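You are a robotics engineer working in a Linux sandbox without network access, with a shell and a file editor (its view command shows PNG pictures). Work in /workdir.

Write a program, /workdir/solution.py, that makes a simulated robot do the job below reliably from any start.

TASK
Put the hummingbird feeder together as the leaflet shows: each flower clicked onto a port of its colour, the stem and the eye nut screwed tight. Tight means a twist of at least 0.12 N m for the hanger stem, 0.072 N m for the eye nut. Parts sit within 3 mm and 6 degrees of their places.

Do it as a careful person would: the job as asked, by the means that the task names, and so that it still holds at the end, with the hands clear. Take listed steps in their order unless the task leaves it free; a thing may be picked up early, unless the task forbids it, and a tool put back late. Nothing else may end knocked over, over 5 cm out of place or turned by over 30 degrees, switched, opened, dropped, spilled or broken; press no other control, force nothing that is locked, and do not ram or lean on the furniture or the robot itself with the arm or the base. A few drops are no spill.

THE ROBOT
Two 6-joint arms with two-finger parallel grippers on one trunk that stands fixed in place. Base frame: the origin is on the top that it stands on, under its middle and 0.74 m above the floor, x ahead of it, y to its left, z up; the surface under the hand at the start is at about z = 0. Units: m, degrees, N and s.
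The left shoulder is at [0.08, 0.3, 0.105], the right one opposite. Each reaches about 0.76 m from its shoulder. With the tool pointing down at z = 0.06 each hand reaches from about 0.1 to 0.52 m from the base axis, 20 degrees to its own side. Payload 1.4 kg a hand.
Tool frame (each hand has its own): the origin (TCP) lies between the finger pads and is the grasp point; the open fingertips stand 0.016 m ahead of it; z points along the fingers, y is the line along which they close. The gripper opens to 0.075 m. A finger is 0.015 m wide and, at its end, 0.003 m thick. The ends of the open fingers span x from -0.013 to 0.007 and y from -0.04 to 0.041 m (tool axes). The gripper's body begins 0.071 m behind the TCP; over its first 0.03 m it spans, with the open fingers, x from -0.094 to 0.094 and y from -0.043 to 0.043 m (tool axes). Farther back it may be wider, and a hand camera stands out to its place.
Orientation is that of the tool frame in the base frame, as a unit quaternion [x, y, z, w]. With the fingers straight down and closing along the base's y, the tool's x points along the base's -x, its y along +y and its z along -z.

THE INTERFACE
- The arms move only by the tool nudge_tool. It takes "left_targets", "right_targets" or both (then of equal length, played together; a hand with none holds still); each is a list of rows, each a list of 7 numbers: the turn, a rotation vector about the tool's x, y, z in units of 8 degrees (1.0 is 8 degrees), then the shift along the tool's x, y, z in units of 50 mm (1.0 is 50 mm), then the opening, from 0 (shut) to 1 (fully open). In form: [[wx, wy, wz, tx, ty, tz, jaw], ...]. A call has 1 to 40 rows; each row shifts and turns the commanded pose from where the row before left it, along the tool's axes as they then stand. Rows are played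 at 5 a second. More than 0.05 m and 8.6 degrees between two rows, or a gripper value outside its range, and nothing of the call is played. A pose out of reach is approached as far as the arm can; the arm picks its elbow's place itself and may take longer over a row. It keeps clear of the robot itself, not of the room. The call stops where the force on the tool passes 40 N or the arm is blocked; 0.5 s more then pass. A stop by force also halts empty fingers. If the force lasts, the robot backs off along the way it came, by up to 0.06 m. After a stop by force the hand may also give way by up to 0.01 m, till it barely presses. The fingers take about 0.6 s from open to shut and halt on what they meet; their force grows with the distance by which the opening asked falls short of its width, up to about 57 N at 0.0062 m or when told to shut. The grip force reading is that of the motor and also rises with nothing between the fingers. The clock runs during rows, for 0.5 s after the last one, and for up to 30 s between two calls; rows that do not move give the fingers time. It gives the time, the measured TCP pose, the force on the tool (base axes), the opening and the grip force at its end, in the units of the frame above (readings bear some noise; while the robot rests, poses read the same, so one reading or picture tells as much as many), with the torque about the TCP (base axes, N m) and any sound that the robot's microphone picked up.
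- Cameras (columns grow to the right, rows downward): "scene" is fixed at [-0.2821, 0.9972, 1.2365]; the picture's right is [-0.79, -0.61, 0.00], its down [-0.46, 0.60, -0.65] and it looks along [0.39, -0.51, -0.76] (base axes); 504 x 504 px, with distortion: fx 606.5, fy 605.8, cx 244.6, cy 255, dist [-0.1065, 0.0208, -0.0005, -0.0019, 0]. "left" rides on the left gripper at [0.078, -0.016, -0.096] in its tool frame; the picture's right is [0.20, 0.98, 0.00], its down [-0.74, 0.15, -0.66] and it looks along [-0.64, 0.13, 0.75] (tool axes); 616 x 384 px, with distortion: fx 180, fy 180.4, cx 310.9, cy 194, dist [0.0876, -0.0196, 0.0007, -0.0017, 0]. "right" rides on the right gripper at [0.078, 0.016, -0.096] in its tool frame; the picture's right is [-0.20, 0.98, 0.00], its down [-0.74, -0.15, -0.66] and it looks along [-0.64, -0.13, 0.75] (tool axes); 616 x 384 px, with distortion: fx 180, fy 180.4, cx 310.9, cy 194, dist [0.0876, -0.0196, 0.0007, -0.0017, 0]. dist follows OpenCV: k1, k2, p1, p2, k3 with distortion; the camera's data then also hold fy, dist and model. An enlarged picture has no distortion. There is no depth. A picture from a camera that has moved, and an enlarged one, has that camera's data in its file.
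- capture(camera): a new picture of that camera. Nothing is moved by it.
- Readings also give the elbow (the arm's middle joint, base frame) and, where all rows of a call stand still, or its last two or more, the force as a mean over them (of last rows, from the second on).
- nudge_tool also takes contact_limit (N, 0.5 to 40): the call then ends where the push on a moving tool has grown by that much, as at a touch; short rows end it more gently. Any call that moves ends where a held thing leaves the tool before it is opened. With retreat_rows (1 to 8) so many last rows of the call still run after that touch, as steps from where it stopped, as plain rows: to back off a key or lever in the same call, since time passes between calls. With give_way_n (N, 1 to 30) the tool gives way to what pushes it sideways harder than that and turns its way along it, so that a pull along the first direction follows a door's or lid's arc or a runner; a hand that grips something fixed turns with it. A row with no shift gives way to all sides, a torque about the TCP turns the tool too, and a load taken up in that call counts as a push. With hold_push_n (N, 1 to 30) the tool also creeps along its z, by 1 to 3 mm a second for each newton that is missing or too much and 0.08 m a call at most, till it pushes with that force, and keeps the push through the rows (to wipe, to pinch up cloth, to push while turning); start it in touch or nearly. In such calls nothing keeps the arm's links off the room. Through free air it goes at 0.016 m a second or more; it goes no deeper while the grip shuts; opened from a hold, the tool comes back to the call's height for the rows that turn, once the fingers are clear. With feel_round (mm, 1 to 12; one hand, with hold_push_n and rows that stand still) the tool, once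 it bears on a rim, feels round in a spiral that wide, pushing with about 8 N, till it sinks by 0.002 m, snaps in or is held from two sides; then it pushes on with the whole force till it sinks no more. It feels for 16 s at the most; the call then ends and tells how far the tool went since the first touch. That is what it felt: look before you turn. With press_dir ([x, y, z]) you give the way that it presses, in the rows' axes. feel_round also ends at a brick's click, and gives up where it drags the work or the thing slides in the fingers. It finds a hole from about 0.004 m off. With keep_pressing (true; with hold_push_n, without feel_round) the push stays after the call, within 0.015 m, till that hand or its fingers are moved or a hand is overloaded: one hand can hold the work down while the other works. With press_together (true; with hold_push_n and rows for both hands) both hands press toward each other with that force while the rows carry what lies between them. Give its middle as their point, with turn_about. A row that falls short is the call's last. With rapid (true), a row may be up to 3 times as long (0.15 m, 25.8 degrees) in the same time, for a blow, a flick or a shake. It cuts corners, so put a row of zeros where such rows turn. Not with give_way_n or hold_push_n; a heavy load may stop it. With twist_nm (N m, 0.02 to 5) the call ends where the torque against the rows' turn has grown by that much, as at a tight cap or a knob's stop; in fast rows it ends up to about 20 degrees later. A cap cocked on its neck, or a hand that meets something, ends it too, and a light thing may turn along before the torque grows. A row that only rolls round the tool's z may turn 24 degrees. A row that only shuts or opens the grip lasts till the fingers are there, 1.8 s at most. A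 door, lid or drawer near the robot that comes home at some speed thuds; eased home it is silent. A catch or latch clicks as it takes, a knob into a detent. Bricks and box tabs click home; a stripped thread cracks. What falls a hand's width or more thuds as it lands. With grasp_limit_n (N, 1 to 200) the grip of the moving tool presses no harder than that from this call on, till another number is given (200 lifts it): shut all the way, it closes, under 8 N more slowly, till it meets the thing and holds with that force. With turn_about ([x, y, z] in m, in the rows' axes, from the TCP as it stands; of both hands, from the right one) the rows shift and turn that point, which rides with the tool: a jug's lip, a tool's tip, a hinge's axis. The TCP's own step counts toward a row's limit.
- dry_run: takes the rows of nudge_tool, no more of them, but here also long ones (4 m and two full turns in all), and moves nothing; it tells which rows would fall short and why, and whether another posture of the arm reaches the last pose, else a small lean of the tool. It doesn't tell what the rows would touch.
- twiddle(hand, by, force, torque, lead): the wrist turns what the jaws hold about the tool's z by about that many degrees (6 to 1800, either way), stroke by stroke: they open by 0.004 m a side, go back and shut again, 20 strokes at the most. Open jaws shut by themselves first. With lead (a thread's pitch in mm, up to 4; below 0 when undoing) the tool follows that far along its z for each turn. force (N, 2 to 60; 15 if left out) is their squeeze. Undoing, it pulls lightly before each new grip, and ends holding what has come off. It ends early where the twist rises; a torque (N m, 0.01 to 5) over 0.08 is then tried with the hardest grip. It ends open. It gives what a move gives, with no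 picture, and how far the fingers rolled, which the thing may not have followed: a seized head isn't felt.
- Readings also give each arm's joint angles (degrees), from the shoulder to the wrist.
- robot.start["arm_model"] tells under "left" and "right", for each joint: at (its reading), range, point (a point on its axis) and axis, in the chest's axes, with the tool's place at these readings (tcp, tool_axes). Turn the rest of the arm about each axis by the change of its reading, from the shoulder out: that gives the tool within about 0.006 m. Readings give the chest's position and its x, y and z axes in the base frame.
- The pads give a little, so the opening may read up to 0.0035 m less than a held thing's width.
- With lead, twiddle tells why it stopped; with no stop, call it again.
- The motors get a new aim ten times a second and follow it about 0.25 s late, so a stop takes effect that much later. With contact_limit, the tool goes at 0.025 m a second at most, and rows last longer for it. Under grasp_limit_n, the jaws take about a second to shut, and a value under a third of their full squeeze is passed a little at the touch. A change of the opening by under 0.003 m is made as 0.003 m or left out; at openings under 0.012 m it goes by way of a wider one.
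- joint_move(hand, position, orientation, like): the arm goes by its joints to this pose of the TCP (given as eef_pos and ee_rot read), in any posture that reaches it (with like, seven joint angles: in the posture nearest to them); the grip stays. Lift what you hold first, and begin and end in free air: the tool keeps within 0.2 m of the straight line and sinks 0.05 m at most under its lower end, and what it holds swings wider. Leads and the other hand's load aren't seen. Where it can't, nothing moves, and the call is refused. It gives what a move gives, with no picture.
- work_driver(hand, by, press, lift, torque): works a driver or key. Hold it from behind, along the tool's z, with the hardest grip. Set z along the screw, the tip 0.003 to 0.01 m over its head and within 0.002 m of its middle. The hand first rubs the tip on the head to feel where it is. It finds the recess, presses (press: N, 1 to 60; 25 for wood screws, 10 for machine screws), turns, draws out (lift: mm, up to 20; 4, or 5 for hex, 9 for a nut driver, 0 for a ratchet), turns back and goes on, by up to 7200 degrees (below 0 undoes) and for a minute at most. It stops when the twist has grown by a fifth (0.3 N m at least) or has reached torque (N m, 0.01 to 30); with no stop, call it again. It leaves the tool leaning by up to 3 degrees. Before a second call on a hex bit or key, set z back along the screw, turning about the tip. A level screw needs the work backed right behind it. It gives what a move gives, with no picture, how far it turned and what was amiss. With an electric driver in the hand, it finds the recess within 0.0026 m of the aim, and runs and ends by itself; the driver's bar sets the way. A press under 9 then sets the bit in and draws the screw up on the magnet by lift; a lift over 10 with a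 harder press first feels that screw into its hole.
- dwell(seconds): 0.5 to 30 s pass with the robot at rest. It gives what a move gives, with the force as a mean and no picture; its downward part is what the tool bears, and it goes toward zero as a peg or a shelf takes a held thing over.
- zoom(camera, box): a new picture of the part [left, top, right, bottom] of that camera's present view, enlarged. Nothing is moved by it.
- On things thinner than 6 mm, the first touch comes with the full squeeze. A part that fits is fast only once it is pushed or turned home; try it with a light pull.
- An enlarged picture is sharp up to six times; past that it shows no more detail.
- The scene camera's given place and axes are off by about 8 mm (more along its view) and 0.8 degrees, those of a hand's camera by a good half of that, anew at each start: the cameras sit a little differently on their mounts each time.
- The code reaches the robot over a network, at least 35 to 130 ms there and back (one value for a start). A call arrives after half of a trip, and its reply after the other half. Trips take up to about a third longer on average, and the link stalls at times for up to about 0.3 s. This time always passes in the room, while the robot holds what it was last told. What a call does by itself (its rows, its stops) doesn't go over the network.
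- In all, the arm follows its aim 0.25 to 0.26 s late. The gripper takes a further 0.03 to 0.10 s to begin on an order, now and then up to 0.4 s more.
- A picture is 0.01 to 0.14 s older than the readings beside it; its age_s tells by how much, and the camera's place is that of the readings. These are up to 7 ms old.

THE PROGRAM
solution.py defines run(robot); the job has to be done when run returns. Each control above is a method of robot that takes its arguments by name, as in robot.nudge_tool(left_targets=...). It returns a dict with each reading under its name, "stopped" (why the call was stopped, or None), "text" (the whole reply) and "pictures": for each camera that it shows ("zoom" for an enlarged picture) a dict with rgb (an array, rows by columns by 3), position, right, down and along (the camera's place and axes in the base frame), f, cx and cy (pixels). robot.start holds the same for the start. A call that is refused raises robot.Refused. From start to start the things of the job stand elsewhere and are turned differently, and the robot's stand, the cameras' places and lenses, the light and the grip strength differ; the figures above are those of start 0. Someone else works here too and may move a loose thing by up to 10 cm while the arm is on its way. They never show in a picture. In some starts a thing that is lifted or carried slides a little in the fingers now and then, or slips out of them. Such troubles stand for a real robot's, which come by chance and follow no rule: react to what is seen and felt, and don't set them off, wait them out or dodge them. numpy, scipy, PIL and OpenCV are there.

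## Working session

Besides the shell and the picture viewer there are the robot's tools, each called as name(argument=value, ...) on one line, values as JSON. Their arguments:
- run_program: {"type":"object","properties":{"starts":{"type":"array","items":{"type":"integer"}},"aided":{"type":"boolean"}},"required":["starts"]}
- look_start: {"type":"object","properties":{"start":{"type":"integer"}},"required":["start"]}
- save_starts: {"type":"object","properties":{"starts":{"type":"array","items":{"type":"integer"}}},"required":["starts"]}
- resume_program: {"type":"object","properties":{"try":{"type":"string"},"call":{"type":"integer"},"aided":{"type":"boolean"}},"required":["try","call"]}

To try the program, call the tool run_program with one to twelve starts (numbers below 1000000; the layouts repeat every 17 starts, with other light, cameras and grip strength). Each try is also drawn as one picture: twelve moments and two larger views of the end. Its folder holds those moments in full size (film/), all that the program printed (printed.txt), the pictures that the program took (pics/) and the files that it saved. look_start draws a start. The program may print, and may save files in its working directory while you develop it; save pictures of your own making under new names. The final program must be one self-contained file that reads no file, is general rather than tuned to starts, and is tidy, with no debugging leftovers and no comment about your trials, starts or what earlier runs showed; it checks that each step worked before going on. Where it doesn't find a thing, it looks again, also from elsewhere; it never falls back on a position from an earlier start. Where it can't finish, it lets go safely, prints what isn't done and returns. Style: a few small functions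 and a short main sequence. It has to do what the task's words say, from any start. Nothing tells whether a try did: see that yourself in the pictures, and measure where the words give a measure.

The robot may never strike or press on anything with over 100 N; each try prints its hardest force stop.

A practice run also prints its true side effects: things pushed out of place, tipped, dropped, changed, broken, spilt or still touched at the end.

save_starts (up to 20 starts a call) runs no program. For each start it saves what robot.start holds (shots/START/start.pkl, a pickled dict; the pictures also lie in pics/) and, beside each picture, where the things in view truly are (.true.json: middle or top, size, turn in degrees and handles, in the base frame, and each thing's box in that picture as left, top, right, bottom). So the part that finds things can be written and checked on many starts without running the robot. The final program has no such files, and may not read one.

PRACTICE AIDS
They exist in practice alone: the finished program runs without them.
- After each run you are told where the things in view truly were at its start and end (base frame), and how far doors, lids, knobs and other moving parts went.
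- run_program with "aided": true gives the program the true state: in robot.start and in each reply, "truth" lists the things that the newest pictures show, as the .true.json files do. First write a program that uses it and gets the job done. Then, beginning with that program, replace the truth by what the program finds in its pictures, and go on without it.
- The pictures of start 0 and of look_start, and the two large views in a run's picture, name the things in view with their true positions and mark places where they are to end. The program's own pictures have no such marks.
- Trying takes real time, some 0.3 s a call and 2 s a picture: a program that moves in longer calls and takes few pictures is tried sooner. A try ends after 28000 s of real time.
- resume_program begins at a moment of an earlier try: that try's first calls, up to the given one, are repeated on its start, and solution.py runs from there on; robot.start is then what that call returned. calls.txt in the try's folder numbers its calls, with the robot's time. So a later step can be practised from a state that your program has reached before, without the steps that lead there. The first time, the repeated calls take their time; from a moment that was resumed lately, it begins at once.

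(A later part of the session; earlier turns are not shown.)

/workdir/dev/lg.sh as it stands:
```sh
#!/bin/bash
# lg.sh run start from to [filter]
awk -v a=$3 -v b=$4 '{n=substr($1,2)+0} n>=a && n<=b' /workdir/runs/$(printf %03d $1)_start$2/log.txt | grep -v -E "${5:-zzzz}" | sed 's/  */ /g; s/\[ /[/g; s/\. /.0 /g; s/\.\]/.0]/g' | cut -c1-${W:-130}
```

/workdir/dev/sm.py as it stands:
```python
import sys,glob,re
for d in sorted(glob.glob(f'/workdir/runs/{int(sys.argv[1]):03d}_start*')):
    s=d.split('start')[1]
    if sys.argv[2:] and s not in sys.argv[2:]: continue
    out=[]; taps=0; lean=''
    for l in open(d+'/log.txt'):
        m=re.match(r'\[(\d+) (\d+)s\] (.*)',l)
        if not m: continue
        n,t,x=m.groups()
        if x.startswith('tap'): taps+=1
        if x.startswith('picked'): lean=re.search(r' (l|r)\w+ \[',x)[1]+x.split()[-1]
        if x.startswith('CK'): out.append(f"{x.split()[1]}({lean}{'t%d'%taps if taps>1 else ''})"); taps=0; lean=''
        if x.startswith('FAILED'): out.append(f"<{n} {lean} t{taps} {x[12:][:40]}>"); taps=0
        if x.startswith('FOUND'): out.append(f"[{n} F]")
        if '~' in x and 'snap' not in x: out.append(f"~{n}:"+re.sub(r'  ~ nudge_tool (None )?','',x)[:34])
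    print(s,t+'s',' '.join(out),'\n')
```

run_program(starts=[117,118,119,120,121,122,123,124,125,126,127,128])

```text
start 117: the program ran to its end; ended at 937 s after 755 calls; force stops 0; side effects: none; picture: runs/034_start117/film.png
truly, at the start (base frame, m): nectar basin middle [0.23, -0.025, 0.042], turned -87.0 degrees; perch ring middle [0.317, 0.209, 0.006], turned -81.0 degrees; feeder cover middle [0.235, -0.25, 0.011], turned -70.0 degrees; sealing ring middle [0.333, 0.415, 0.004], turned -29.0 degrees; rain guard middle [0.4, -0.185, 0.014], turned -90.0 degrees; ant moat middle [0.205, -0.45, 0.013], turned 101.0 degrees; yellow feeding flower middle [0.4, -0.294, 0.006], turned 7.0 degrees; white feeding flower middle [0.37, -0.415, 0.006], turned -107.0 degrees; yellow feeding flower middle [0.384, -0.47, 0.006], turned 99.0 degrees; white feeding flower middle [0.031, -0.15, 0.006], turned -171.0 degrees; yellow feeding flower middle [0.268, -0.395, 0.006], turned -174.0 degrees; white feeding flower middle [0.033, -0.421, 0.006], turned -48.0 degrees; hanger stem middle [0.345, 0.367, 0.061], turned -64.0 degrees; eye nut middle [0.157, 0.255, 0.013], turned -6.0 degrees; leaflet middle [0.577, 0.059, 0.133], turned -91.0 degrees
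truly, at the end (base frame, m): nectar basin middle [0.239, 0.032, 0.042], turned -94.0 degrees; perch ring middle [0.239, 0.032, 0.036], turned -122.0 degrees; feeder cover middle [0.238, 0.032, 0.053], turned -1.0 degrees; sealing ring middle [0.238, 0.032, 0.068], turned -122.0 degrees; rain guard middle [0.238, 0.031, 0.142], turned -57.0 degrees; ant moat middle [0.239, 0.031, 0.169], turned -124.0 degrees; yellow feeding flower middle [0.237, -0.021, 0.054], turned 88.0 degrees; white feeding flower middle [0.192, 0.007, 0.054], turned 91.0 degrees; yellow feeding flower middle [0.193, 0.06, 0.054], turned -89.0 degrees; white feeding flower middle [0.239, 0.085, 0.054], turned -144.0 degrees; hanger stem middle [0.239, 0.032, 0.132], turned -167.0 degrees; eye nut middle [0.239, 0.032, 0.202], turned -140.0 degrees
last CK 17 fails 1 real 2260 cpu 63 rss 167

start 118: the program ran to its end; ended at 952 s after 754 calls; force stops 0; side effects: none; picture: runs/034_start118/film.png
truly, at the start (base frame, m): nectar basin middle [0.295, -0.231, 0.042], turned -93.0 degrees; perch ring middle [0.232, 0.038, 0.006], turned -86.0 degrees; feeder cover middle [0.275, -0.438, 0.011], turned -101.0 degrees; sealing ring middle [0.307, 0.211, 0.004], turned -177.0 degrees; rain guard middle [0.488, -0.405, 0.014], turned 91.0 degrees; ant moat middle [0.097, -0.514, 0.013], turned 172.0 degrees; yellow feeding flower middle [0.148, -0.437, 0.006], turned -156.0 degrees; yellow feeding flower middle [0.326, -0.581, 0.006], turned -99.0 degrees; white feeding flower middle [0.052, -0.706, 0.006], turned 106.0 degrees; yellow feeding flower middle [0.105, -0.64, 0.006], turned 105.0 degrees; white feeding flower middle [0.441, -0.576, 0.006], turned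 98.0 degrees; hanger stem middle [0.434, 0.17, 0.061], turned -57.0 degrees; eye nut middle [0.127, 0.197, 0.013], turned -111.0 degrees; leaflet middle [0.562, -0.095, 0.133], turned -95.0 degrees
truly, at the end (base frame, m): nectar basin middle [0.252, 0.018, 0.042], turned -72.0 degrees; perch ring middle [0.251, 0.017, 0.036], turned -98.0 degrees; feeder cover middle [0.251, 0.019, 0.053], turned -41.0 degrees; sealing ring middle [0.251, 0.018, 0.068], turned 109.0 degrees; rain guard middle [0.251, 0.017, 0.142], turned 143.0 degrees; ant moat middle [0.251, 0.017, 0.169], turned -49.0 degrees; yellow feeding flower middle [0.216, -0.021, 0.054], turned -56.0 degrees; white feeding flower middle [0.199, 0.029, 0.054], turned -77.0 degrees; yellow feeding flower middle [0.234, 0.069, 0.054], turned -77.0 degrees; white feeding flower middle [0.268, -0.032, 0.054], turned 160.0 degrees; yellow feeding flower middle [0.303, 0.008, 0.054], turned 119.0 degrees; hanger stem middle [0.252, 0.018, 0.132], turned -151.0 degrees; eye nut middle [0.252, 0.018, 0.202], turned -179.0 degrees
last CK 17 fails 0 real 2198 cpu 59 rss 167

start 119: the program ran to its end; ended at 1028 s after 825 calls; force stops 0; side effects: none; picture: runs/034_start119/film.png
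truly, at the start (base frame, m): nectar basin middle [0.288, 0.194, 0.042], turned -93.0 degrees; perch ring middle [0.297, 0.489, 0.006], turned -83.0 degrees; feeder cover middle [0.279, -0.076, 0.011], turned -96.0 degrees; sealing ring middle [0.01, 0.469, 0.004], turned -52.0 degrees; rain guard middle [0.457, 0.111, 0.014], turned -86.0 degrees; ant moat middle [0.441, -0.027, 0.013], turned -74.0 degrees; yellow feeding flower middle [0.575, -0.065, 0.006], turned 72.0 degrees; white feeding flower middle [0.045, -0.117, 0.006], turned -17.0 degrees; yellow feeding flower middle [0.327, -0.225, 0.006], turned -50.0 degrees; white feeding flower middle [0.155, 0.148, 0.006], turned -115.0 degrees; yellow feeding flower middle [0.457, -0.183, 0.006], turned 39.0 degrees; white feeding flower middle [0.069, 0.102, 0.006], turned -110.0 degrees; hanger stem middle [0.295, 0.66, 0.061], turned -90.0 degrees; eye nut middle [0.425, 0.733, 0.013], turned 108.0 degrees; leaflet middle [0.614, 0.452, 0.133], turned -85.0 degrees; notched upright middle [0.365, -0.715, 0.043], turned -82.0 degrees
truly, at the end (base frame, m): nectar basin middle [0.252, 0.022, 0.042], turned -97.0 degrees; perch ring middle [0.252, 0.023, 0.036], turned -150.0 degrees; feeder cover middle [0.251, 0.023, 0.053], turned -152.0 degrees; rain guard middle [0.252, 0.021, 0.142], turned -132.0 degrees; ant moat middle [0.252, 0.022, 0.169], turned -52.0 degrees; yellow feeding flower middle [0.304, 0.021, 0.054], turned -11.0 degrees; yellow feeding flower middle [0.224, -0.022, 0.054], turned -15.0 degrees; yellow feeding flower middle [0.226, 0.069, 0.054], turned 97.0 degrees; white feeding flower middle [0.198, 0.024, 0.054], turned -87.0 degrees; eye nut middle [0.252, 0.022, 0.202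], turned -89.0 degrees; green treat drum middle [0.255, -0.725, 0.019], turned -83.0 degrees; notched upright middle [0.365, -0.715, 0.043], turned -82.0 degrees; treat cup middle [0.135, -0.77, 0.018], turned -90.0 degrees; notched upright middle [0.365, -0.79, 0.043], turned -96.0 degrees; leaflet middle [0.614, 0.452, 0.133], turned -85.0 degrees; purple treat drum middle [0.255, -0.85, 0.019], turned -95.0 degrees
last CK 17 fails 4 real 2460 cpu 115 rss 196

start 120: the program ran to its end; ended at 1000 s after 804 calls; force stops 0; side effects: none; picture: runs/034_start120/film.png
truly, at the start (base frame, m): nectar basin middle [0.258, -0.185, 0.042], turned 174.0 degrees; perch ring middle [0.245, 0.098, 0.006], turned 172.0 degrees; feeder cover middle [0.123, -0.473, 0.011], turned -96.0 degrees; sealing ring middle [0.307, 0.342, 0.004], turned 32.0 degrees; rain guard middle [0.455, -0.381, 0.014], turned -57.0 degrees; ant moat middle [0.183, -0.672, 0.013], turned -84.0 degrees; yellow feeding flower middle [0.319, -0.56, 0.006], turned 1.0 degrees; white feeding flower middle [0.34, -0.649, 0.006], turned -96.0 degrees; yellow feeding flower middle [0.293, -0.474, 0.006], turned -79.0 degrees; white feeding flower middle [0.406, -0.65, 0.006], turned -8.0 degrees; yellow feeding flower middle [0.499, -0.606, 0.006], turned 159.0 degrees; white feeding flower middle [0.136, -0.337, 0.006], turned -126.0 degrees; hanger stem middle [0.333, 0.266, 0.061], turned -93.0 degrees; eye nut middle [0.419, 0.038, 0.013], turned -1.0 degrees; leaflet middle [0.585, 0.007, 0.133], turned -101.0 degrees
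truly, at the end (base frame, m): nectar basin middle [0.242, 0.019, 0.042], turned 155.0 degrees; perch ring middle [0.241, 0.019, 0.036], turned 127.0 degrees; feeder cover middle [0.241, 0.02, 0.053], turned -12.0 degrees; sealing ring middle [0.241, 0.02, 0.068], turned -162.0 degrees; rain guard middle [0.241, 0.019, 0.142], turned 6.0 degrees; ant moat middle [0.241, 0.019, 0.169], turned 27.0 degrees; yellow feeding flower middle [0.23, -0.032, 0.054], turned 56.0 degrees; white feeding flower middle [0.253, 0.072, 0.054], turned -7.0 degrees; yellow feeding flower middle [0.202, 0.056, 0.054], turned -16.0 degrees; white feeding flower middle [0.28, -0.016, 0.054], turned 56.0 degrees; yellow feeding flower middle [0.292, 0.036, 0.054], turned -139.0 degrees; white feeding flower middle [0.191, 0.004, 0.054], turned 12.0 degrees; hanger stem middle [0.242, 0.019, 0.132], turned 157.0 degrees; eye nut middle [0.242, 0.019, 0.202], turned 38.0 degrees
last CK 17 fails 2 real 2319 cpu 65 rss 167

start 121: the program ran to its end; ended at 926 s after 749 calls; force stops 0; side effects: none; picture: runs/034_start121/film.png
truly, at the start (base frame, m): nectar basin middle [0.274, 0.04, 0.042], turned -68.0 degrees; perch ring middle [0.303, 0.274, 0.006], turned 89.0 degrees; feeder cover middle [0.278, -0.187, 0.011], turned 91.0 degrees; rain guard middle [0.551, -0.089, 0.014], turned -136.0 degrees; ant moat middle [0.412, -0.296, 0.013], turned -16.0 degrees; yellow feeding flower middle [0.435, -0.421, 0.006], turned -79.0 degrees; yellow feeding flower middle [0.212, -0.308, 0.006], turned -4.0 degrees; white feeding flower middle [0.537, -0.29, 0.006], turned -71.0 degrees; yellow feeding flower middle [0.221, -0.372, 0.006], turned -177.0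 degrees; white feeding flower middle [0.101, -0.061, 0.006], turned 81.0 degrees; hanger stem middle [0.308, 0.418, 0.061], turned -119.0 degrees; leaflet middle [0.574, 0.27, 0.133], turned -100.0 degrees
truly, at the end (base frame, m): nectar basin middle [0.235, 0.017, 0.042], turned -102.0 degrees; perch ring middle [0.235, 0.018, 0.036], turned 37.0 degrees; feeder cover middle [0.234, 0.017, 0.053], turned 97.0 degrees; rain guard middle [0.236, 0.017, 0.142], turned -115.0 degrees; ant moat middle [0.235, 0.016, 0.169], turned 36.0 degrees; yellow feeding flower middle [0.287, 0.023, 0.054], turned -27.0 degrees; white feeding flower middle [0.182, 0.011, 0.054], turned -162.0 degrees; yellow feeding flower middle [0.213, -0.032, 0.054], turned 86.0 degrees; white feeding flower middle [0.266, -0.026, 0.054], turned -26.0 degrees; yellow feeding flower middle [0.203, 0.059, 0.054], turned -111.0 degrees; hanger stem middle [0.235, 0.017, 0.132], turned 120.0 degrees; eye nut middle [0.235, 0.017, 0.202], turned -22.0 degrees; leaflet middle [0.574, 0.27, 0.133], turned -100.0 degrees
last CK 17 fails 0 real 2201 cpu 60 rss 167

start 122: the program ran to its end; ended at 1160 s after 858 calls; force stops 0; side effects: none; picture: runs/034_start122/film.png
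truly, at the start (base frame, m): nectar basin middle [0.365, -0.157, 0.042], turned -179.0 degrees; perch ring middle [0.24, 0.104, 0.006], turned 82.0 degrees; feeder cover middle [0.232, -0.418, 0.011], turned -53.0 degrees; sealing ring middle [0.452, 0.136, 0.004], turned -126.0 degrees; rain guard middle [0.587, -0.308, 0.014], turned 75.0 degrees; ant moat middle [0.5, -0.454, 0.013], turned 171.0 degrees; yellow feeding flower middle [0.18, -0.578, 0.006], turned 147.0 degrees; white feeding flower middle [0.245, -0.696, 0.006], turned 165.0 degrees; yellow feeding flower middle [0.406, -0.496, 0.006], turned 154.0 degrees; white feeding flower middle [0.494, -0.595, 0.006], turned -105.0 degrees; yellow feeding flower middle [0.601, -0.483, 0.006], turned -34.0 degrees; white feeding flower middle [0.199, -0.639, 0.006], turned 139.0 degrees; hanger stem middle [0.427, 0.22, 0.061], turned -84.0 degrees; eye nut middle [0.351, 0.331, 0.013], turned -173.0 degrees; leaflet middle [0.603, 0.032, 0.133], turned -86.0 degrees
truly, at the end (base frame, m): nectar basin middle [0.222, 0.02, 0.042], turned 158.0 degrees; perch ring middle [0.222, 0.02, 0.036], turned 1.0 degrees; feeder cover middle [0.223, 0.02, 0.053], turned 0.0 degrees; sealing ring middle [0.223, 0.021, 0.068], turned 126.0 degrees; rain guard middle [0.223, 0.019, 0.142], turned 120.0 degrees; ant moat middle [0.222, 0.019, 0.169], turned -93.0 degrees; white feeding flower middle [0.269, -0.006, 0.054], turned -128.0 degrees; yellow feeding flower middle [0.223, -0.033, 0.054], turned 152.0 degrees; yellow feeding flower middle [0.269, 0.047, 0.054], turned 136.0 degrees; white feeding flower middle [0.177, -0.006, 0.054], turned -128.0 degrees; hanger stem middle [0.222, 0.02, 0.132], turned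 158.0 degrees; eye nut middle [0.222, 0.02, 0.202], turned -28.0 degrees
last CK 17 fails 0 real 2544 cpu 107 rss 195

start 123: the program ran to its end; ended at 1120 s after 849 calls; force stops 0; side effects: none; picture: runs/034_start123/film.png
truly, at the start (base frame, m): nectar basin middle [0.278, -0.224, 0.042], turned -87.0 degrees; perch ring middle [0.301, 0.008, 0.006], turned -76.0 degrees; feeder cover middle [0.235, -0.45, 0.011], turned -70.0 degrees; sealing ring middle [0.123, -0.054, 0.004], turned 161.0 degrees; rain guard middle [0.462, -0.369, 0.014], turned -95.0 degrees; ant moat middle [0.418, -0.504, 0.013], turned -79.0 degrees; yellow feeding flower middle [0.401, -0.589, 0.006], turned 157.0 degrees; white feeding flower middle [0.113, -0.589, 0.006], turned 178.0 degrees; yellow feeding flower middle [0.291, -0.688, 0.006], turned -142.0 degrees; white feeding flower middle [0.043, -0.443, 0.006], turned 107.0 degrees; yellow feeding flower middle [0.278, -0.611, 0.006], turned 2.0 degrees; white feeding flower middle [0.444, -0.67, 0.006], turned 65.0 degrees; hanger stem middle [0.218, 0.206, 0.061], turned -129.0 degrees; eye nut middle [0.061, 0.106, 0.013], turned -164.0 degrees; leaflet middle [0.571, -0.076, 0.133], turned -89.0 degrees
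truly, at the end (base frame, m): nectar basin middle [0.258, 0.046, 0.042], turned -73.0 degrees; perch ring middle [0.258, 0.046, 0.036], turned -81.0 degrees; feeder cover middle [0.259, 0.046, 0.053], turned -1.0 degrees; rain guard middle [0.258, 0.046, 0.142], turned -46.0 degrees; ant moat middle [0.258, 0.046, 0.169], turned 5.0 degrees; yellow feeding flower middle [0.257, -0.007, 0.054], turned -129.0 degrees; white feeding flower middle [0.26, 0.099, 0.054], turned -170.0 degrees; white feeding flower middle [0.212, 0.021, 0.054], turned -40.0 degrees; yellow feeding flower middle [0.213, 0.074, 0.054], turned 108.0 degrees; eye nut middle [0.258, 0.046, 0.202], turned 57.0 degrees
last CK 17 fails 2 real 2497 cpu 67 rss 167

start 124: the program ran to its end; ended at 1118 s after 865 calls; force stops 0; side effects: none; picture: runs/034_start124/film.png
truly, at the start (base frame, m): nectar basin middle [0.257, 0.265, 0.042], turned -97.0 degrees; perch ring middle [0.136, 0.527, 0.006], turned 65.0 degrees; feeder cover middle [0.185, 0.057, 0.011], turned -103.0 degrees; sealing ring middle [0.031, 0.749, 0.004], turned -169.0 degrees; rain guard middle [0.522, 0.183, 0.014], turned 138.0 degrees; ant moat middle [0.454, 0.007, 0.013], turned 89.0 degrees; yellow feeding flower middle [0.304, -0.275, 0.006], turned 73.0 degrees; white feeding flower middle [0.252, -0.17, 0.006], turned -89.0 degrees; white feeding flower middle [0.259, -0.081, 0.006], turned -89.0 degrees; yellow feeding flower middle [0.141, -0.117, 0.006], turned 165.0 degrees; white feeding flower middle [0.419, -0.205, 0.006], turned 9.0 degrees; hanger stem middle [0.322, 0.574, 0.061], turned -96.0 degrees; eye nut middle [0.387, 0.729, 0.013], turned -171.0 degrees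; leaflet middle [0.558, 0.52, 0.133], turned -89.0 degrees; notched upright middle [0.315, -0.665, 0.043], turned -82.0 degrees; green treat drum middle [0.205, -0.675, 0.019], turned -83.0 degrees
truly, at the end (base frame, m): nectar basin middle [0.264, 0.075, 0.042], turned 54.0 degrees; perch ring middle [0.264, 0.074, 0.036], turned 144.0 degrees; feeder cover middle [0.264, 0.075, 0.053], turned 105.0 degrees; sealing ring middle [0.264, 0.075, 0.068], turned -131.0 degrees; rain guard middle [0.264, 0.075, 0.142], turned -68.0 degrees; ant moat middle [0.264, 0.075, 0.169], turned -63.0 degrees; yellow feeding flower middle [0.251, 0.023, 0.054], turned -34.0 degrees; white feeding flower middle [0.213, 0.061, 0.054], turned 140.0 degrees; yellow feeding flower middle [0.227, 0.112, 0.054], turned -7.0 degrees; white feeding flower middle [0.278, 0.126, 0.054], turned 101.0 degrees; yellow feeding flower middle [0.316, 0.089, 0.054], turned -62.0 degrees; white feeding flower middle [0.302, 0.037, 0.054], turned -107.0 degrees; hanger stem middle [0.264, 0.075, 0.132], turned -27.0 degrees; eye nut middle [0.264, 0.075, 0.202], turned 154.0 degrees; notched upright middle [0.315, -0.665, 0.043], turned -82.0 degrees; green treat drum middle [0.205, -0.675, 0.019], turned -83.0 degrees
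last CK 17 fails 0 real 2557 cpu 69 rss 167

start 125: the program ran to its end; ended at 1121 s after 880 calls; force stops 0; side effects: none; picture: runs/034_start125/film.png
truly, at the start (base frame, m): nectar basin middle [0.243, -0.113, 0.042], turned -169.0 degrees; perch ring middle [0.305, 0.149, 0.006], turned -169.0 degrees; feeder cover middle [0.224, -0.349, 0.011], turned -103.0 degrees; sealing ring middle [0.07, 0.049, 0.004], turned -76.0 degrees; rain guard middle [0.422, -0.28, 0.014], turned -91.0 degrees; ant moat middle [0.556, -0.466, 0.013], turned 136.0 degrees; yellow feeding flower middle [0.208, -0.51, 0.006], turned -169.0 degrees; white feeding flower middle [0.354, -0.42, 0.006], turned 2.0 degrees; yellow feeding flower middle [0.239, -0.604, 0.006], turned -29.0 degrees; white feeding flower middle [0.423, -0.433, 0.006], turned -144.0 degrees; yellow feeding flower middle [0.596, -0.221, 0.006], turned -34.0 degrees; white feeding flower middle [0.438, -0.085, 0.006], turned -121.0 degrees; hanger stem middle [0.342, 0.315, 0.061], turned -96.0 degrees; eye nut middle [0.048, 0.136, 0.013], turned 145.0 degrees; leaflet middle [0.626, 0.071, 0.133], turned -88.0 degrees
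truly, at the end (base frame, m): nectar basin middle [0.24, 0.025, 0.042], turned -166.0 degrees; perch ring middle [0.241, 0.025, 0.036], turned 155.0 degrees; feeder cover middle [0.239, 0.026, 0.053], turned -25.0 degrees; rain guard middle [0.24, 0.026, 0.142], turned -35.0 degrees; ant moat middle [0.239, 0.025, 0.169], turned -149.0 degrees; yellow feeding flower middle [0.209, 0.07, 0.054], turned -112.0 degrees; white feeding flower middle [0.186, 0.022, 0.054], turned 84.0 degrees; yellow feeding flower middle [0.292, 0.031, 0.054], turned 71.0 degrees; yellow feeding flower middle [0.217, -0.022, 0.054], turned -28.0 degrees; hanger stem middle [0.24, 0.025, 0.132], turned 173.0 degrees; eye nut middle [0.24, 0.025, 0.202], turned -117.0 degrees
last CK 17 fails 2 real 2396 cpu 68 rss 167

start 126: the program ran to its end; ended at 983 s after 834 calls; force stops 1, the hardest at 40 N; side effects: none; picture: runs/034_start126/film.png
truly, at the start (base frame, m): nectar basin middle [0.175, -0.111, 0.042], turned -91.0 degrees; perch ring middle [0.29, 0.176, 0.006], turned 2.0 degrees; feeder cover middle [0.269, -0.325, 0.011], turned 97.0 degrees; sealing ring middle [0.146, 0.215, 0.004], turned 148.0 degrees; rain guard middle [0.445, -0.234, 0.014], turned -96.0 degrees; ant moat middle [0.547, -0.392, 0.013], turned -11.0 degrees; yellow feeding flower middle [0.112, -0.536, 0.006], turned -24.0 degrees; white feeding flower middle [0.122, -0.394, 0.006], turned -13.0 degrees; yellow feeding flower middle [0.232, -0.509, 0.006], turned -81.0 degrees; white feeding flower middle [0.56, -0.227, 0.006], turned 47.0 degrees; yellow feeding flower middle [0.339, -0.508, 0.006], turned 154.0 degrees; white feeding flower middle [0.405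, -0.462, 0.006], turned -52.0 degrees; hanger stem middle [0.248, 0.346, 0.061], turned -122.0 degrees; eye nut middle [0.125, 0.116, 0.013], turned -149.0 degrees; leaflet middle [0.584, 0.073, 0.133], turned -99.0 degrees
truly, at the end (base frame, m): nectar basin middle [0.244, 0.002, 0.042], turned -113.0 degrees; perch ring middle [0.245, 0.002, 0.036], turned -26.0 degrees; feeder cover middle [0.244, 0.003, 0.053], turned 152.0 degrees; rain guard middle [0.245, 0.003, 0.142], turned -44.0 degrees; ant moat middle [0.244, 0.001, 0.169], turned 81.0 degrees; white feeding flower middle [0.219, -0.044, 0.054], turned -20.0 degrees; yellow feeding flower middle [0.191, 0.001, 0.054], turned -12.0 degrees; white feeding flower middle [0.216, 0.048, 0.054], turned 60.0 degrees; white feeding flower middle [0.297, 0.004, 0.054], turned -92.0 degrees; eye nut middle [0.244, 0.002, 0.202], turned -112.0 degrees
last CK 17 fails 0 real 2478 cpu 117 rss 196

start 127: the program ran to its end; ended at 1000 s after 793 calls; force stops 0; side effects: none; picture: runs/034_start127/film.png
truly, at the start (base frame, m): nectar basin middle [0.324, 0.216, 0.042], turned -106.0 degrees; perch ring middle [0.206, 0.494, 0.006], turned -4.0 degrees; feeder cover middle [0.204, -0.026, 0.011], turned 130.0 degrees; sealing ring middle [0.282, 0.725, 0.004], turned 33.0 degrees; rain guard middle [0.591, 0.073, 0.014], turned -134.0 degrees; ant moat middle [0.337, -0.304, 0.013], turned -46.0 degrees; yellow feeding flower middle [0.553, -0.189, 0.006], turned 82.0 degrees; white feeding flower middle [0.404, 0.032, 0.006], turned 149.0 degrees; yellow feeding flower middle [0.164, -0.178, 0.006], turned 5.0 degrees; yellow feeding flower middle [0.55, -0.043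, 0.006], turned 83.0 degrees; white feeding flower middle [0.478, -0.061, 0.006], turned -112.0 degrees; hanger stem middle [0.391, 0.586, 0.061], turned -53.0 degrees; eye nut middle [0.343, 0.682, 0.013], turned -147.0 degrees; leaflet middle [0.624, 0.444, 0.133], turned -89.0 degrees; notched upright middle [0.365, -0.715, 0.043], turned -82.0 degrees
truly, at the end (base frame, m): nectar basin middle [0.246, 0.02, 0.042], turned -168.0 degrees; perch ring middle [0.245, 0.022, 0.036], turned -151.0 degrees; feeder cover middle [0.246, 0.021, 0.053], turned 129.0 degrees; rain guard middle [0.247, 0.02, 0.142], turned 171.0 degrees; ant moat middle [0.245, 0.021, 0.169], turned 20.0 degrees; yellow feeding flower middle [0.287, 0.054, 0.054], turned 110.0 degrees; white feeding flower middle [0.205, -0.013, 0.054], turned 81.0 degrees; white feeding flower middle [0.237, 0.073, 0.054], turned -43.0 degrees; yellow feeding flower middle [0.254, -0.032, 0.054], turned 69.0 degrees; white feeding flower middle [0.295, 0.002, 0.054], turned -114.0 degrees; hanger stem middle [0.246, 0.02, 0.132], turned 168.0 degrees; eye nut middle [0.246, 0.02, 0.202], turned -19.0 degrees; green treat drum middle [0.255, -0.725, 0.019], turned -83.0 degrees; notched upright middle [0.365, -0.715, 0.043], turned -82.0 degrees; treat cup middle [0.135, -0.77, 0.018], turned -90.0 degrees; notched upright middle [0.365, -0.79, 0.043], turned -96.0 degrees
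last CK 17 fails 2 real 2343 cpu 65 rss 167

start 128: the program ran to its end; ended at 1071 s after 791 calls; force stops 0; side effects: none; picture: runs/034_start128/film.png
truly, at the start (base frame, m): nectar basin middle [0.304, -0.192, 0.042], turned -92.0 degrees; perch ring middle [0.26, 0.026, 0.006], turned 83.0 degrees; feeder cover middle [0.294, -0.401, 0.011], turned -76.0 degrees; sealing ring middle [0.176, 0.238, 0.004], turned 22.0 degrees; rain guard middle [0.524, -0.335, 0.014], turned 99.0 degrees; ant moat middle [0.469, -0.53, 0.013], turned 43.0 degrees; yellow feeding flower middle [0.129, -0.469, 0.006], turned -29.0 degrees; white feeding flower middle [0.315, -0.61, 0.006], turned -117.0 degrees; yellow feeding flower middle [0.394, -0.613, 0.006], turned 153.0 degrees; white feeding flower middle [0.027, -0.61, 0.006], turned 121.0 degrees; yellow feeding flower middle [0.303, -0.542, 0.006], turned -93.0 degrees; white feeding flower middle [0.122, -0.619, 0.006], turned 170.0 degrees; hanger stem middle [0.487, 0.229, 0.061], turned -56.0 degrees; eye nut middle [0.277, 0.287, 0.013], turned -5.0 degrees; leaflet middle [0.63, 0.039, 0.133], turned -87.0 degrees
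truly, at the end (base frame, m): nectar basin middle [0.226, 0.03, 0.042], turned 113.0 degrees; perch ring middle [0.226, 0.03, 0.036], turned -115.0 degrees; feeder cover middle [0.225, 0.03, 0.053], turned -175.0 degrees; rain guard middle [0.226, 0.029, 0.142], turned 46.0 degrees; ant moat middle [0.225, 0.029, 0.169], turned 47.0 degrees; yellow feeding flower middle [0.273, 0.007, 0.054], turned 96.0 degrees; yellow feeding flower middle [0.181, 0.0, 0.054], turned -71.0 degrees; hanger stem middle [0.226, 0.03, 0.132], turned 82.0 degrees; eye nut middle [0.226, 0.03, 0.202], turned -135.0 degrees
last CK 17 fails 0 real 2506 cpu 104 rss 195
```

```bash
cd /workdir/dev; python3 sm.py 34 2>&1 | cut -c1-260 | head -90
```

```text
117 937s 0() 1(l1) 2(r0t2) 3(l7) 4(r0) 5(r1) 6(r1) 7(r8) 8(r1) 9(r8) 10(l1) 11(l16) 12() 13(r24) 14(r24) <579  t0 lying nut is not as it was left> [582 F] 15(l24) 16() 17() 

118 952s 0() 1(r0) 2(r0) 3(r8) 4(r1) 5(r1) 6(r0) 7(r0) 8(r16t3) 9(r1) 10(l0t2) 11(l8) 12() 13(r24t2) 14(r24) 15(l16) 16() 17() 

119 1028s 0() 1(l0) 2(l1) 3(l0) 4(r0) 5(r7) 6(r1) 7(l7) <302  t0 white flower is not as it was left> [305 F] ~314:right hand out of reach, approache ~315:right hand out of reach, approache ~316:right hand out of reach, approache <318  t0 white flower is not re

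120 1000s 0() 1(r0) 2(r1) 3(r7) 4(r0) 5(r0) <190  t0 yellow flower is not as it was left> [193 F] 6(r0) 7(r1) 8(r16) 9(r16) 10(l2t2) 11(l15t3) 12() 13(r24) 14(r23) <640 r40 t0 eye nut slipped out of the fingers> [646 F] 15(r23) 16() 17() 

121 926s 0() 1(l1) 2(r7) 3(l7) 4(r1) 5(r1t2) 6(r8) 7(l0) 8(r16) 9(r16) 10(l0) 11(l15) 12() 13(r32) 14(r24t2) 15(l23) 16() 17() 

122 1160s 0() 1(r2) 2(r0t4) 3(r7) 4(r0) 5(r0) 6(r1) 7(r1) 8(r1) 9(r8) 10(l16) 11(l15t3) 12() 13(r32) 14(r24) 15(l23) 16() 17() 

123 1120s 0() 1(r1) 2(r0) 3(r7) 4(r16) 5(r1) 6(r17) 7(r17t2) 8(r0) <307  t0 white flower is not as it was left> [313 F] 9(r16) 10(l1) 11(l8t4) 12() <578 r32 t0 basin is not as it was left> [589 F] 13(r32) 14(r24) 15(r33t2) 16() 17() 

124 1118s 0() ~48:left hand out of reach, approached 1(l1) 2(l0) 3(l1) 4(r1) 5(r1) 6(r15t2) 7(l7) 8(r16t3) 9(r16) 10(l16t2) 11(l7t9) 12() 13(l23t2) 14(l23) 15(l23) 16() 17() 

125 1121s 0() 1(l0t2) 2(r0) ~104:right hand out of reach, approache 3(r7) 4(r1) 5(r0) 6(r9) 7(r16) 8(r1) 9(r1) ~363:right hand out of reach, approache ~364:right hand out of reach, approache ~365:right hand out of reach, approache ~367:right hand out of reach,

126 983s 0() 1(l0) 2(r1) 3(r1) 4(r1) 5(r2) 6(r1) 7(r16) 8(r0) 9(r0) 10(l1) 11(l15) 12() 13(r23) 14(r24) 15(l25) 16() 17() 

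127 1000s 0() 1(l0) 2(l1t2) 3(l1) 4(r1) 5(r1) 6(r17) 7(l8) 8(l0) 9(r16) <389  t0 sealing ring is not as it was left> [392 F] 10(l1) ~429:stopped in row 5 (left hand): the  <429  t0 hanger stem slipped out of the fingers> [432 F] 11(l15) 12() 13(l40t2) 14(r24t2

128 1071s 0() 1(r0) 2(r1) 3(r0) 4(r1) 5(r0t2) 6(r15t3) 7(r0) 8(r0) 9(r0) 10(l0) 11(l15t3) 12() 13(r23) 14(r24) 15(l23) 16() 17() 
```

```bash
cd /workdir/dev; python3 sm.py 34 119 125 127 2>&1 | cut -c1-1500; W=200 ./lg.sh 34 119 295 380 creep
```

```text
119 1028s 0() 1(l0) 2(l1) 3(l0) 4(r0) 5(r7) 6(r1) 7(l7) <302  t0 white flower is not as it was left> [305 F] ~314:right hand out of reach, approache ~315:right hand out of reach, approache ~316:right hand out of reach, approache <318  t0 white flower is not reached by the finge> 8(r8) 9(l0) 10(l1) 11(l15t3) 12() 13(l24t2) 14(r24) ~646:stopped in row 5 (left hand): the  <646 l39 t0 lying nut slipped out of the fingers> [649 F] <653 l39 t0 lying nut is not as it was left> 15(l31) 16() 17() 

125 1121s 0() 1(l0t2) 2(r0) ~104:right hand out of reach, approache 3(r7) 4(r1) 5(r0) 6(r9) 7(r16) 8(r1) 9(r1) ~363:right hand out of reach, approache ~364:right hand out of reach, approache ~365:right hand out of reach, approache ~367:right hand out of reach, approache 10(r2) 11(l7t2) 12() 13(r32t6) 14(r32) <698 l8 t0 lying nut is not as it was left> [701 F] ~728:stopped in row 5 (left hand): the  <728 l32 t0 eye nut slipped out of the fingers> [734 F] 15(l32) 16() 17() 

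127 1000s 0() 1(l0) 2(l1t2) 3(l1) 4(r1) 5(r1) 6(r17) 7(l8) 8(l0) 9(r16) <389  t0 sealing ring is not as it was left> [392 F] 10(l1) ~429:stopped in row 5 (left hand): the  <429  t0 hanger stem slipped out of the fingers> [432 F] 11(l15) 12() 13(l40t2) 14(r24t2) 15(l22t2) 16() 17() 

[295 360s] click True [-1.3 -0.5 0.4] tilt [0.3 0.5] F [-1.8, 3.4, 2.3]
[298 362s] look white flower True [275.0 -22.2 55.4] tilt [0.0 0.0]
[298 362s] look basin True [251.3 20.1 2.7] tilt [0.2 0.3]
[298 362s] CK 7 mount white flower real 876 cpu 95
[299 362s] grasp left [-78.0 -3.0 43.0 -39.0 -1.0 38.0] 1 l0:10.0
[301 365s] travel left [-78.0 -7.0 36.0 -29.0 -1.0 38.0] lean 0
[302 365s] look white flower False [68.0 102.1 0.0 ] tilt [0.0 0.0]
[302 365s] FAILED: the white flower is not as it was left
[304 367s] travel left [-75.0 0.0 0.0 -6.0 0.0 0.0] lean 6
[305 367s] FOUND white flower [92.3 24.1 0.0 ]
[307 372s] travel left [45.0 -10.0 8.0 -10.0 0.0 0.0] lean 13
[308 372s] grasp right [85.0 25.0 8.0 -34.0 3.0 8.0] 1 r0:9.2
[310 376s] travel right [85.0 22.0 2.0 -25.0 3.0 8.0] lean 1
[311 376s] look white flower True [90.3 17.5 4.1] tilt [0.0 -0.0]
[313 378s] look white flower True [89.8 17.3 4.6] tilt [-0.0 -0.0]
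[314 379s] ~ nudge_tool None right hand out of reach, approached as far as the arm can: row 2 (row 2: the arm would meet the robot's body; short by 0.006 m and 1.0 degrees)
[315 380s] ~ nudge_tool None right hand out of reach, approached as far as the arm can: row 2 (row 2: the arm would meet the robot's body; short by 0.008 m and 0.0 degrees)
[316 381s] ~ nudge_tool None right hand out of reach, approached as far as the arm can: row 2 (row 2: the arm would meet the robot's body; short by 0.007 m and 0.0 degrees)
[318 383s] FAILED: the white flower is not reached by the fingers
[320 388s] travel right [-45.0 -10.0 8.0 -10.0 0.0 0.0] lean 11
[322 388s] grasp right [86.0 31.0 -1.0 -23.0 1.0 8.0] 2 l0:-10.0 r8:9.2
[324 393s] travel right [86.0 29.0 -7.0 -15.0 1.0 8.0] lean 8
[325 393s] look white flower True [90.6 16.0 5.1] tilt [-0.0 -0.0]
[328 396s] look white flower True [89.8 16.3 5.4] tilt [0.0 -0.0]
[330 398s] felt [89.9 17.5 2.7] 5.9
[333 400s] held 1.00 width 26.2 [-0.8 -0.2 18.3] tilt [0.0 -0.0]
[335 402s] held 1.00 width 26.2 [-0.8 -0.2 18.3] tilt [0.0 -0.2]
[335 402s] picked white flower right [89.9 17.5] lean 8
[337 405s] travel right [75.0 27.0 -10.0 -12.0 -4.0 55.0] lean 8
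[338 405s] held 1.00 width 26.2 [-0.8 -0.3 18.6] tilt [0.1 0.1]
[338 405s] look basin True [251.5 17.0 1.4] tilt [-0.2 -0.1]
[338 405s] bring right [75.0 27.0 -10.0 -13.0 -4.0 55.0] lean 8 w 26.2
[341 408s] held 1.00 width 26.2 [-0.8 -0.3 18.6] tilt [0.5 -0.7]
[341 408s] look basin True [249.7 18.1 1.4] tilt [-0.2 -0.1]
[343 409s] held 1.00 width 26.2 [-0.8 -0.2 18.6] tilt [0.1 -0.5]
[343 409s] look basin True [249.5 18.0 1.4] tilt [-0.2 -0.1]
[348 415s] held 1.00 width 26.2 [-0.8 -0.3 18.6] tilt [0.6 -0.8]
[348 415s] look basin True [249.8 18.3 1.1] tilt [-0.2 -0.1]
[350 416s] held 1.00 width 26.2 [-0.8 -0.3 18.5] tilt [0.2 -0.4]
[350 416s] look basin True [249.5 18.3 1.3] tilt [-0.2 -0.2]
[352 419s] aligned [0.7 -0.3 9.5] tilt [0.0 -0.1] F [-0.2, 0.3, 0.6]
[353 421s] tap [-1.1 -1.1 6.0 ] tilt [1.2 0.7] F [0.0, 4.6, 7.5]
[354 422s] press 9 [-0.2 -0.5 2.6] tilt [0.9 0.8] F [-0.2, 3.8, 14.4]
[355 424s] ~ nudge_tool None heard: snap
[355 424s] press 16 [-0.2 -0.2 -1.7] tilt [1.0 0.6] F [-1.6, 0.5, 17.6]
[356 426s] click True [-1.7 -0.5 0.3] tilt [1.2 0.8] F [-0.2, -0.9, 2.9]
[359 428s] look white flower True [198.9 15.1 53.6] tilt [-0.0 -0.0]
[359 428s] look basin True [251.1 16.8 1.6] tilt [-0.1 -0.2]
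[359 428s] CK 8 mount white flower real 996 cpu 99
[361 433s] travel right [-45.0 -10.0 8.0 -10.0 0.0 0.0] lean 11
[362 433s] grasp left [-86.0 33.0 -4.0 -28.0 -1.0 102.0] 1 l0:10.0
[364 438s] travel left [-86.0 31.0 -10.0 -20.0 -1.0 102.0] lean 1
[365 438s] look white flower True [40.2 -118.2 6.5] tilt [-0.0 -0.0]
[367 440s] look white flower True [39.8 -118.8 6.4] tilt [-0.0 -0.0]
[368 442s] felt [40.9 -118.2 4.4] 6.8
[372 445s] held 1.00 width 26.2 [-0.7 0.1 16.8] tilt [-0.0 -0.0]
[374 447s] held 1.00 width 26.2 [-0.7 0.1 16.8] tilt [0.0 0.0]
[374 447s] picked white flower left [40.9 -118.2] lean 0
[376 450s] travel left [-47.0 22.0 -3.0 -18.0 0.0 -2.0] lean 0
[377 450s] held 1.00 width 26.2 [-0.7 -0.0 17.0 ] tilt [0.1 -0.0 ]
[377 450s] look basin True [252.1 21.2 1.4] tilt [-0.3 0.2]
[377 450s] bring left [-47.0 22.0 -3.0 -18.0 -0.0 -1.0] lean 0 w 26.2
[380 454s] held 1.00 width 26.2 [-0.7 -0.0 17.1] tilt [-1.2 -0.2]
[380 454s] look basin True [251.2 20.6 1.7] tilt [-0.0 0.3]
```

```bash
cd /workdir/dev; W=220 ./lg.sh 34 119 636 700 creep; echo; W=220 ./lg.sh 34 127 415 450 creep; echo;  W=220 ./lg.sh 34 125 715 745 creep
```

```text
[637 788s] travel left [55.0 42.0 -23.0 -51.0 -22.0 -33.0] lean 40
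[638 788s] look lying nut True [423.1 732.4 1.9] tilt [-0.7 -0.6]
[640 790s] look lying nut True [422.8 732.2 1.8] tilt [-0.3 -0.1]
[644 795s] held 0.94 width 25.0 [4.2 1.1 21.2] tilt [2.1 0.6]
[644 795s] picked lying nut left [422.8 732.2] lean 39
[646 797s] ~ nudge_tool stopped in row 5 (left hand): the held thing left the tool; the commanded pose is now the measured one stopped in row 5 (left hand): the held thing left the tool; the commanded pose is now the mea
[646 797s] FAILED: the lying nut slipped out of the fingers
[648 800s] travel left [25.0 0.0 0.0 -6.0 0.0 -90.0] lean 6
[649 800s] FOUND lying nut [350.4 620.3 0.0 ]
[650 800s] grasp left [51.0 24.0 12.0 -62.0 -17.0 -33.0] 1 l32:10.0
[652 804s] travel left [51.0 21.0 6.0 -54.0 -17.0 -33.0] lean 31
[653 804s] look tipped nut True [351.3 622.0 1.2] tilt [-0.8 -0.7]
[653 804s] FAILED: the lying nut is not as it was left
[654 804s] grasp left [55.0 18.0 27.0 -83.0 -28.0 -34.0] 1 l47:10.0
[656 806s] travel left [55.0 14.0 22.0 -74.0 -28.0 -34.0] lean 47
[657 806s] look tipped nut True [352.1 622.4 1.8] tilt [-0.9 -0.5]
[659 808s] look tipped nut True [354.2 621.1 0.7] tilt [-1.1 -0.7]
[664 813s] held 0.91 width 25.0 [16.1 1.1 12.0 ] tilt [-1.0 -0.7]
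[664 813s] picked tipped nut left [354.2 621.1] lean 45
[666 817s] travel left [25.0 24.0 14.0 -20.0 -24.0 51.0] lean 29
[670 822s] look eye nut True [342.4 327.7 -3.7] tilt [0.8 -4.0 ]
[670 822s] put down
[671 822s] grasp left [5.0 -9.0 52.0 -72.0 -3.0 -15.0] 1 l31:10.0
[673 826s] travel left [5.0 -14.0 46.0 -61.0 -2.0 -14.0] lean 31
[674 826s] look eye nut True [346.4 327.9 -0.3] tilt [-1.0 -0.2]
[676 828s] look eye nut True [345.1 329.5 0.2] tilt [-1.0 -0.1]
[677 830s] felt [344.9 329.5 0.3] 14.4
[681 833s] held 0.81 width 25.0 [3.8 0.4 17.6] tilt [-0.1 -0.0 ]
[683 835s] held 0.80 width 25.0 [3.8 0.4 17.6] tilt [0.9 -0.2]
[683 835s] picked eye nut left [344.9 329.5] lean 31
[685 838s] travel left [-53.0 -2.0 -3.0 -25.0 -5.0 -8.0] lean 31
[686 838s] held 0.85 width 25.0 [3.9 0.1 17.7] tilt [0.1 -0.6]
[686 838s] look basin True [249.8 22.9 0.7] tilt [0.6 -0.6]
[686 838s] bring left [-53.0 -2.0 -3.0 -25.0 -4.0 -8.0] lean 31 w 25.0
[689 841s] held 0.90 width 25.0 [3.8 0.2 17.6] tilt [-0.4 -1.0 ]
[689 841s] look basin True [250.7 22.7 1.3] tilt [0.7 -0.3]
[691 843s] held 0.89 width 25.0 [3.9 0.2 17.7] tilt [-0.1 -1.0 ]
[691 843s] look basin True [250.9 23.0 1.1] tilt [0.6 -0.4]
[693 845s] aligned [-0.5 0.6 12.3] tilt [-0.1 0.6] F [-0.2, -0.8, 1.8]
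[694 847s] tap [0.6 0.8 5.0 ] tilt [0.3 0.6] F [-1.8, 0.3, 3.5]
[695 848s] slid [0.5 -1.1 4.9] tilt [-0.8 0.0 ] F [2.1, -1.7, 3.5]
[698 851s] look eye nut True [253.1 20.2 186.4] tilt [-0.5 0.6]
[698 851s] look basin True [250.4 22.8 1.4] tilt [0.5 -0.5]
[698 851s] CK 15 mount eye nut real 1905 cpu 113
[700 854s] travel left [-59.0 11.0 -16.0 -7.0 20.0 54.0] lean 24

[415 475s] aligned [-0.5 0.6 22.7] tilt [-0.2 0.2] F [-1.9, 1.1, 1.1]
[416 476s] tap [1.2 0.9 14.5] tilt [-0.5 0.0 ] F [0.1, 0.1, 1.5]
[417 478s] slid [1.9 0.6 -0.6] tilt [0.0 -0.3] F [0.8, -2.5, 7.5]
[420 481s] look sealing ring True [242.4 17.5 65.7] tilt [-0.3 0.5]
[420 481s] look basin True [241.4 17.4 1.8] tilt [0.2 0.4]
[420 481s] CK 10 mount sealing ring real 1098 cpu 54
[421 481s] grasp left [42.0 32.0 -17.0 -32.0 -4.0 -6.0] 1 l16:10.0
[423 486s] travel left [42.0 33.0 -27.0 -23.0 -4.0 -6.0] lean 16
[424 486s] look hanger stem True [386.8 591.0 1.5] tilt [-0.4 -0.4]
[426 488s] look hanger stem True [385.9 591.2 1.5] tilt [-0.5 -0.6]
[429 492s] ~ nudge_tool stopped in row 5 (left hand): the held thing left the tool; the commanded pose is now the measured one stopped in row 5 (left hand): the held thing left the tool; the commanded pose is now the mea
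[429 492s] FAILED: the hanger stem slipped out of the fingers
[431 496s] travel left [25.0 0.0 0.0 -6.0 0.0 -90.0] lean 6
[432 496s] FOUND hanger stem [388.1 591.3 0.0 ]
[433 496s] grasp left [42.0 33.0 -17.0 -32.0 -1.0 2.0] 1 l16:10.0
[435 500s] travel left [42.0 33.0 -28.0 -23.0 -1.0 3.0] lean 16
[436 500s] look hanger stem True [386.0 592.4 0.9] tilt [-0.2 -0.5]
[438 502s] look hanger stem True [385.3 591.9 2.4] tilt [-0.3 -0.8]
[443 507s] held 0.94 width 20.7 [21.3 -1.7 75.3] tilt [-1.2 0.7]
[443 507s] picked hanger stem left [385.3 591.9] lean 15
[445 513s] travel left [-57.0 11.0 -10.0 -17.0 -3.0 -2.0] lean 14
[446 513s] held 0.78 width 20.7 [21.6 -1.8 74.7] tilt [0.0 -1.2]
[446 513s] look basin True [242.6 16.5 -0.1] tilt [0.1 0.4]
[446 513s] bring left [-56.0 11.0 -10.0 -17.0 -2.0 -2.0] lean 14 w 20.7
[449 516s] held 0.79 width 20.7 [21.2 -1.8 75.2] tilt [-0.4 -0.1]
[449 516s] look basin True [242.3 16.7 0.3] tilt [0.2 0.4]

[717 899s] look eye nut True [317.2 299.5 0.5] tilt [-0.3 0.2]
[717 899s] put down
[718 899s] grasp left [1.0 -6.0 45.0 -57.0 -3.0 -6.0] 1 l16:10.0
[720 902s] travel left [1.0 -10.0 38.0 -46.0 -3.0 -6.0] lean 17
[721 902s] look eye nut True [317.3 300.0 -0.6] tilt [-0.2 -0.1]
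[723 904s] look eye nut True [316.3 300.2 -0.2] tilt [-0.1 -0.1]
[724 906s] felt [315.9 300.2 0.3] 11.3
[727 908s] held 0.99 width 24.6 [1.1 0.6 17.8] tilt [-0.2 0.0 ]
[728 910s] ~ nudge_tool stopped in row 5 (left hand): the held thing left the tool; the commanded pose is now the measured one stopped in row 5 (left hand): the held thing left the tool; the commanded pose is now the mea
[728 910s] FAILED: the eye nut slipped out of the fingers
[730 912s] travel left [0.0 0.0 0.0 -6.0 0.0 0.0] lean 3
[733 916s] travel left [0.0 0.0 0.0 -6.0 0.0 90.0] lean 4
[734 916s] FOUND eye nut [320.9 299.5 0.0 ]
[735 916s] grasp left [-5.0 -20.0 58.0 -71.0 10.0 19.0] 1 l32:10.0
[737 920s] travel left [-5.0 -23.0 50.0 -59.0 10.0 19.0] lean 32
[738 920s] look eye nut True [319.8 299.1 0.2] tilt [-0.7 -0.1]
[740 921s] look eye nut True [319.1 299.7 -0.0 ] tilt [-0.6 -0.2]
[741 924s] felt [319.3 299.8 -0.2] 13.0
[745 927s] held 0.82 width 24.6 [2.8 0.4 18.8] tilt [-0.1 -0.1]
```

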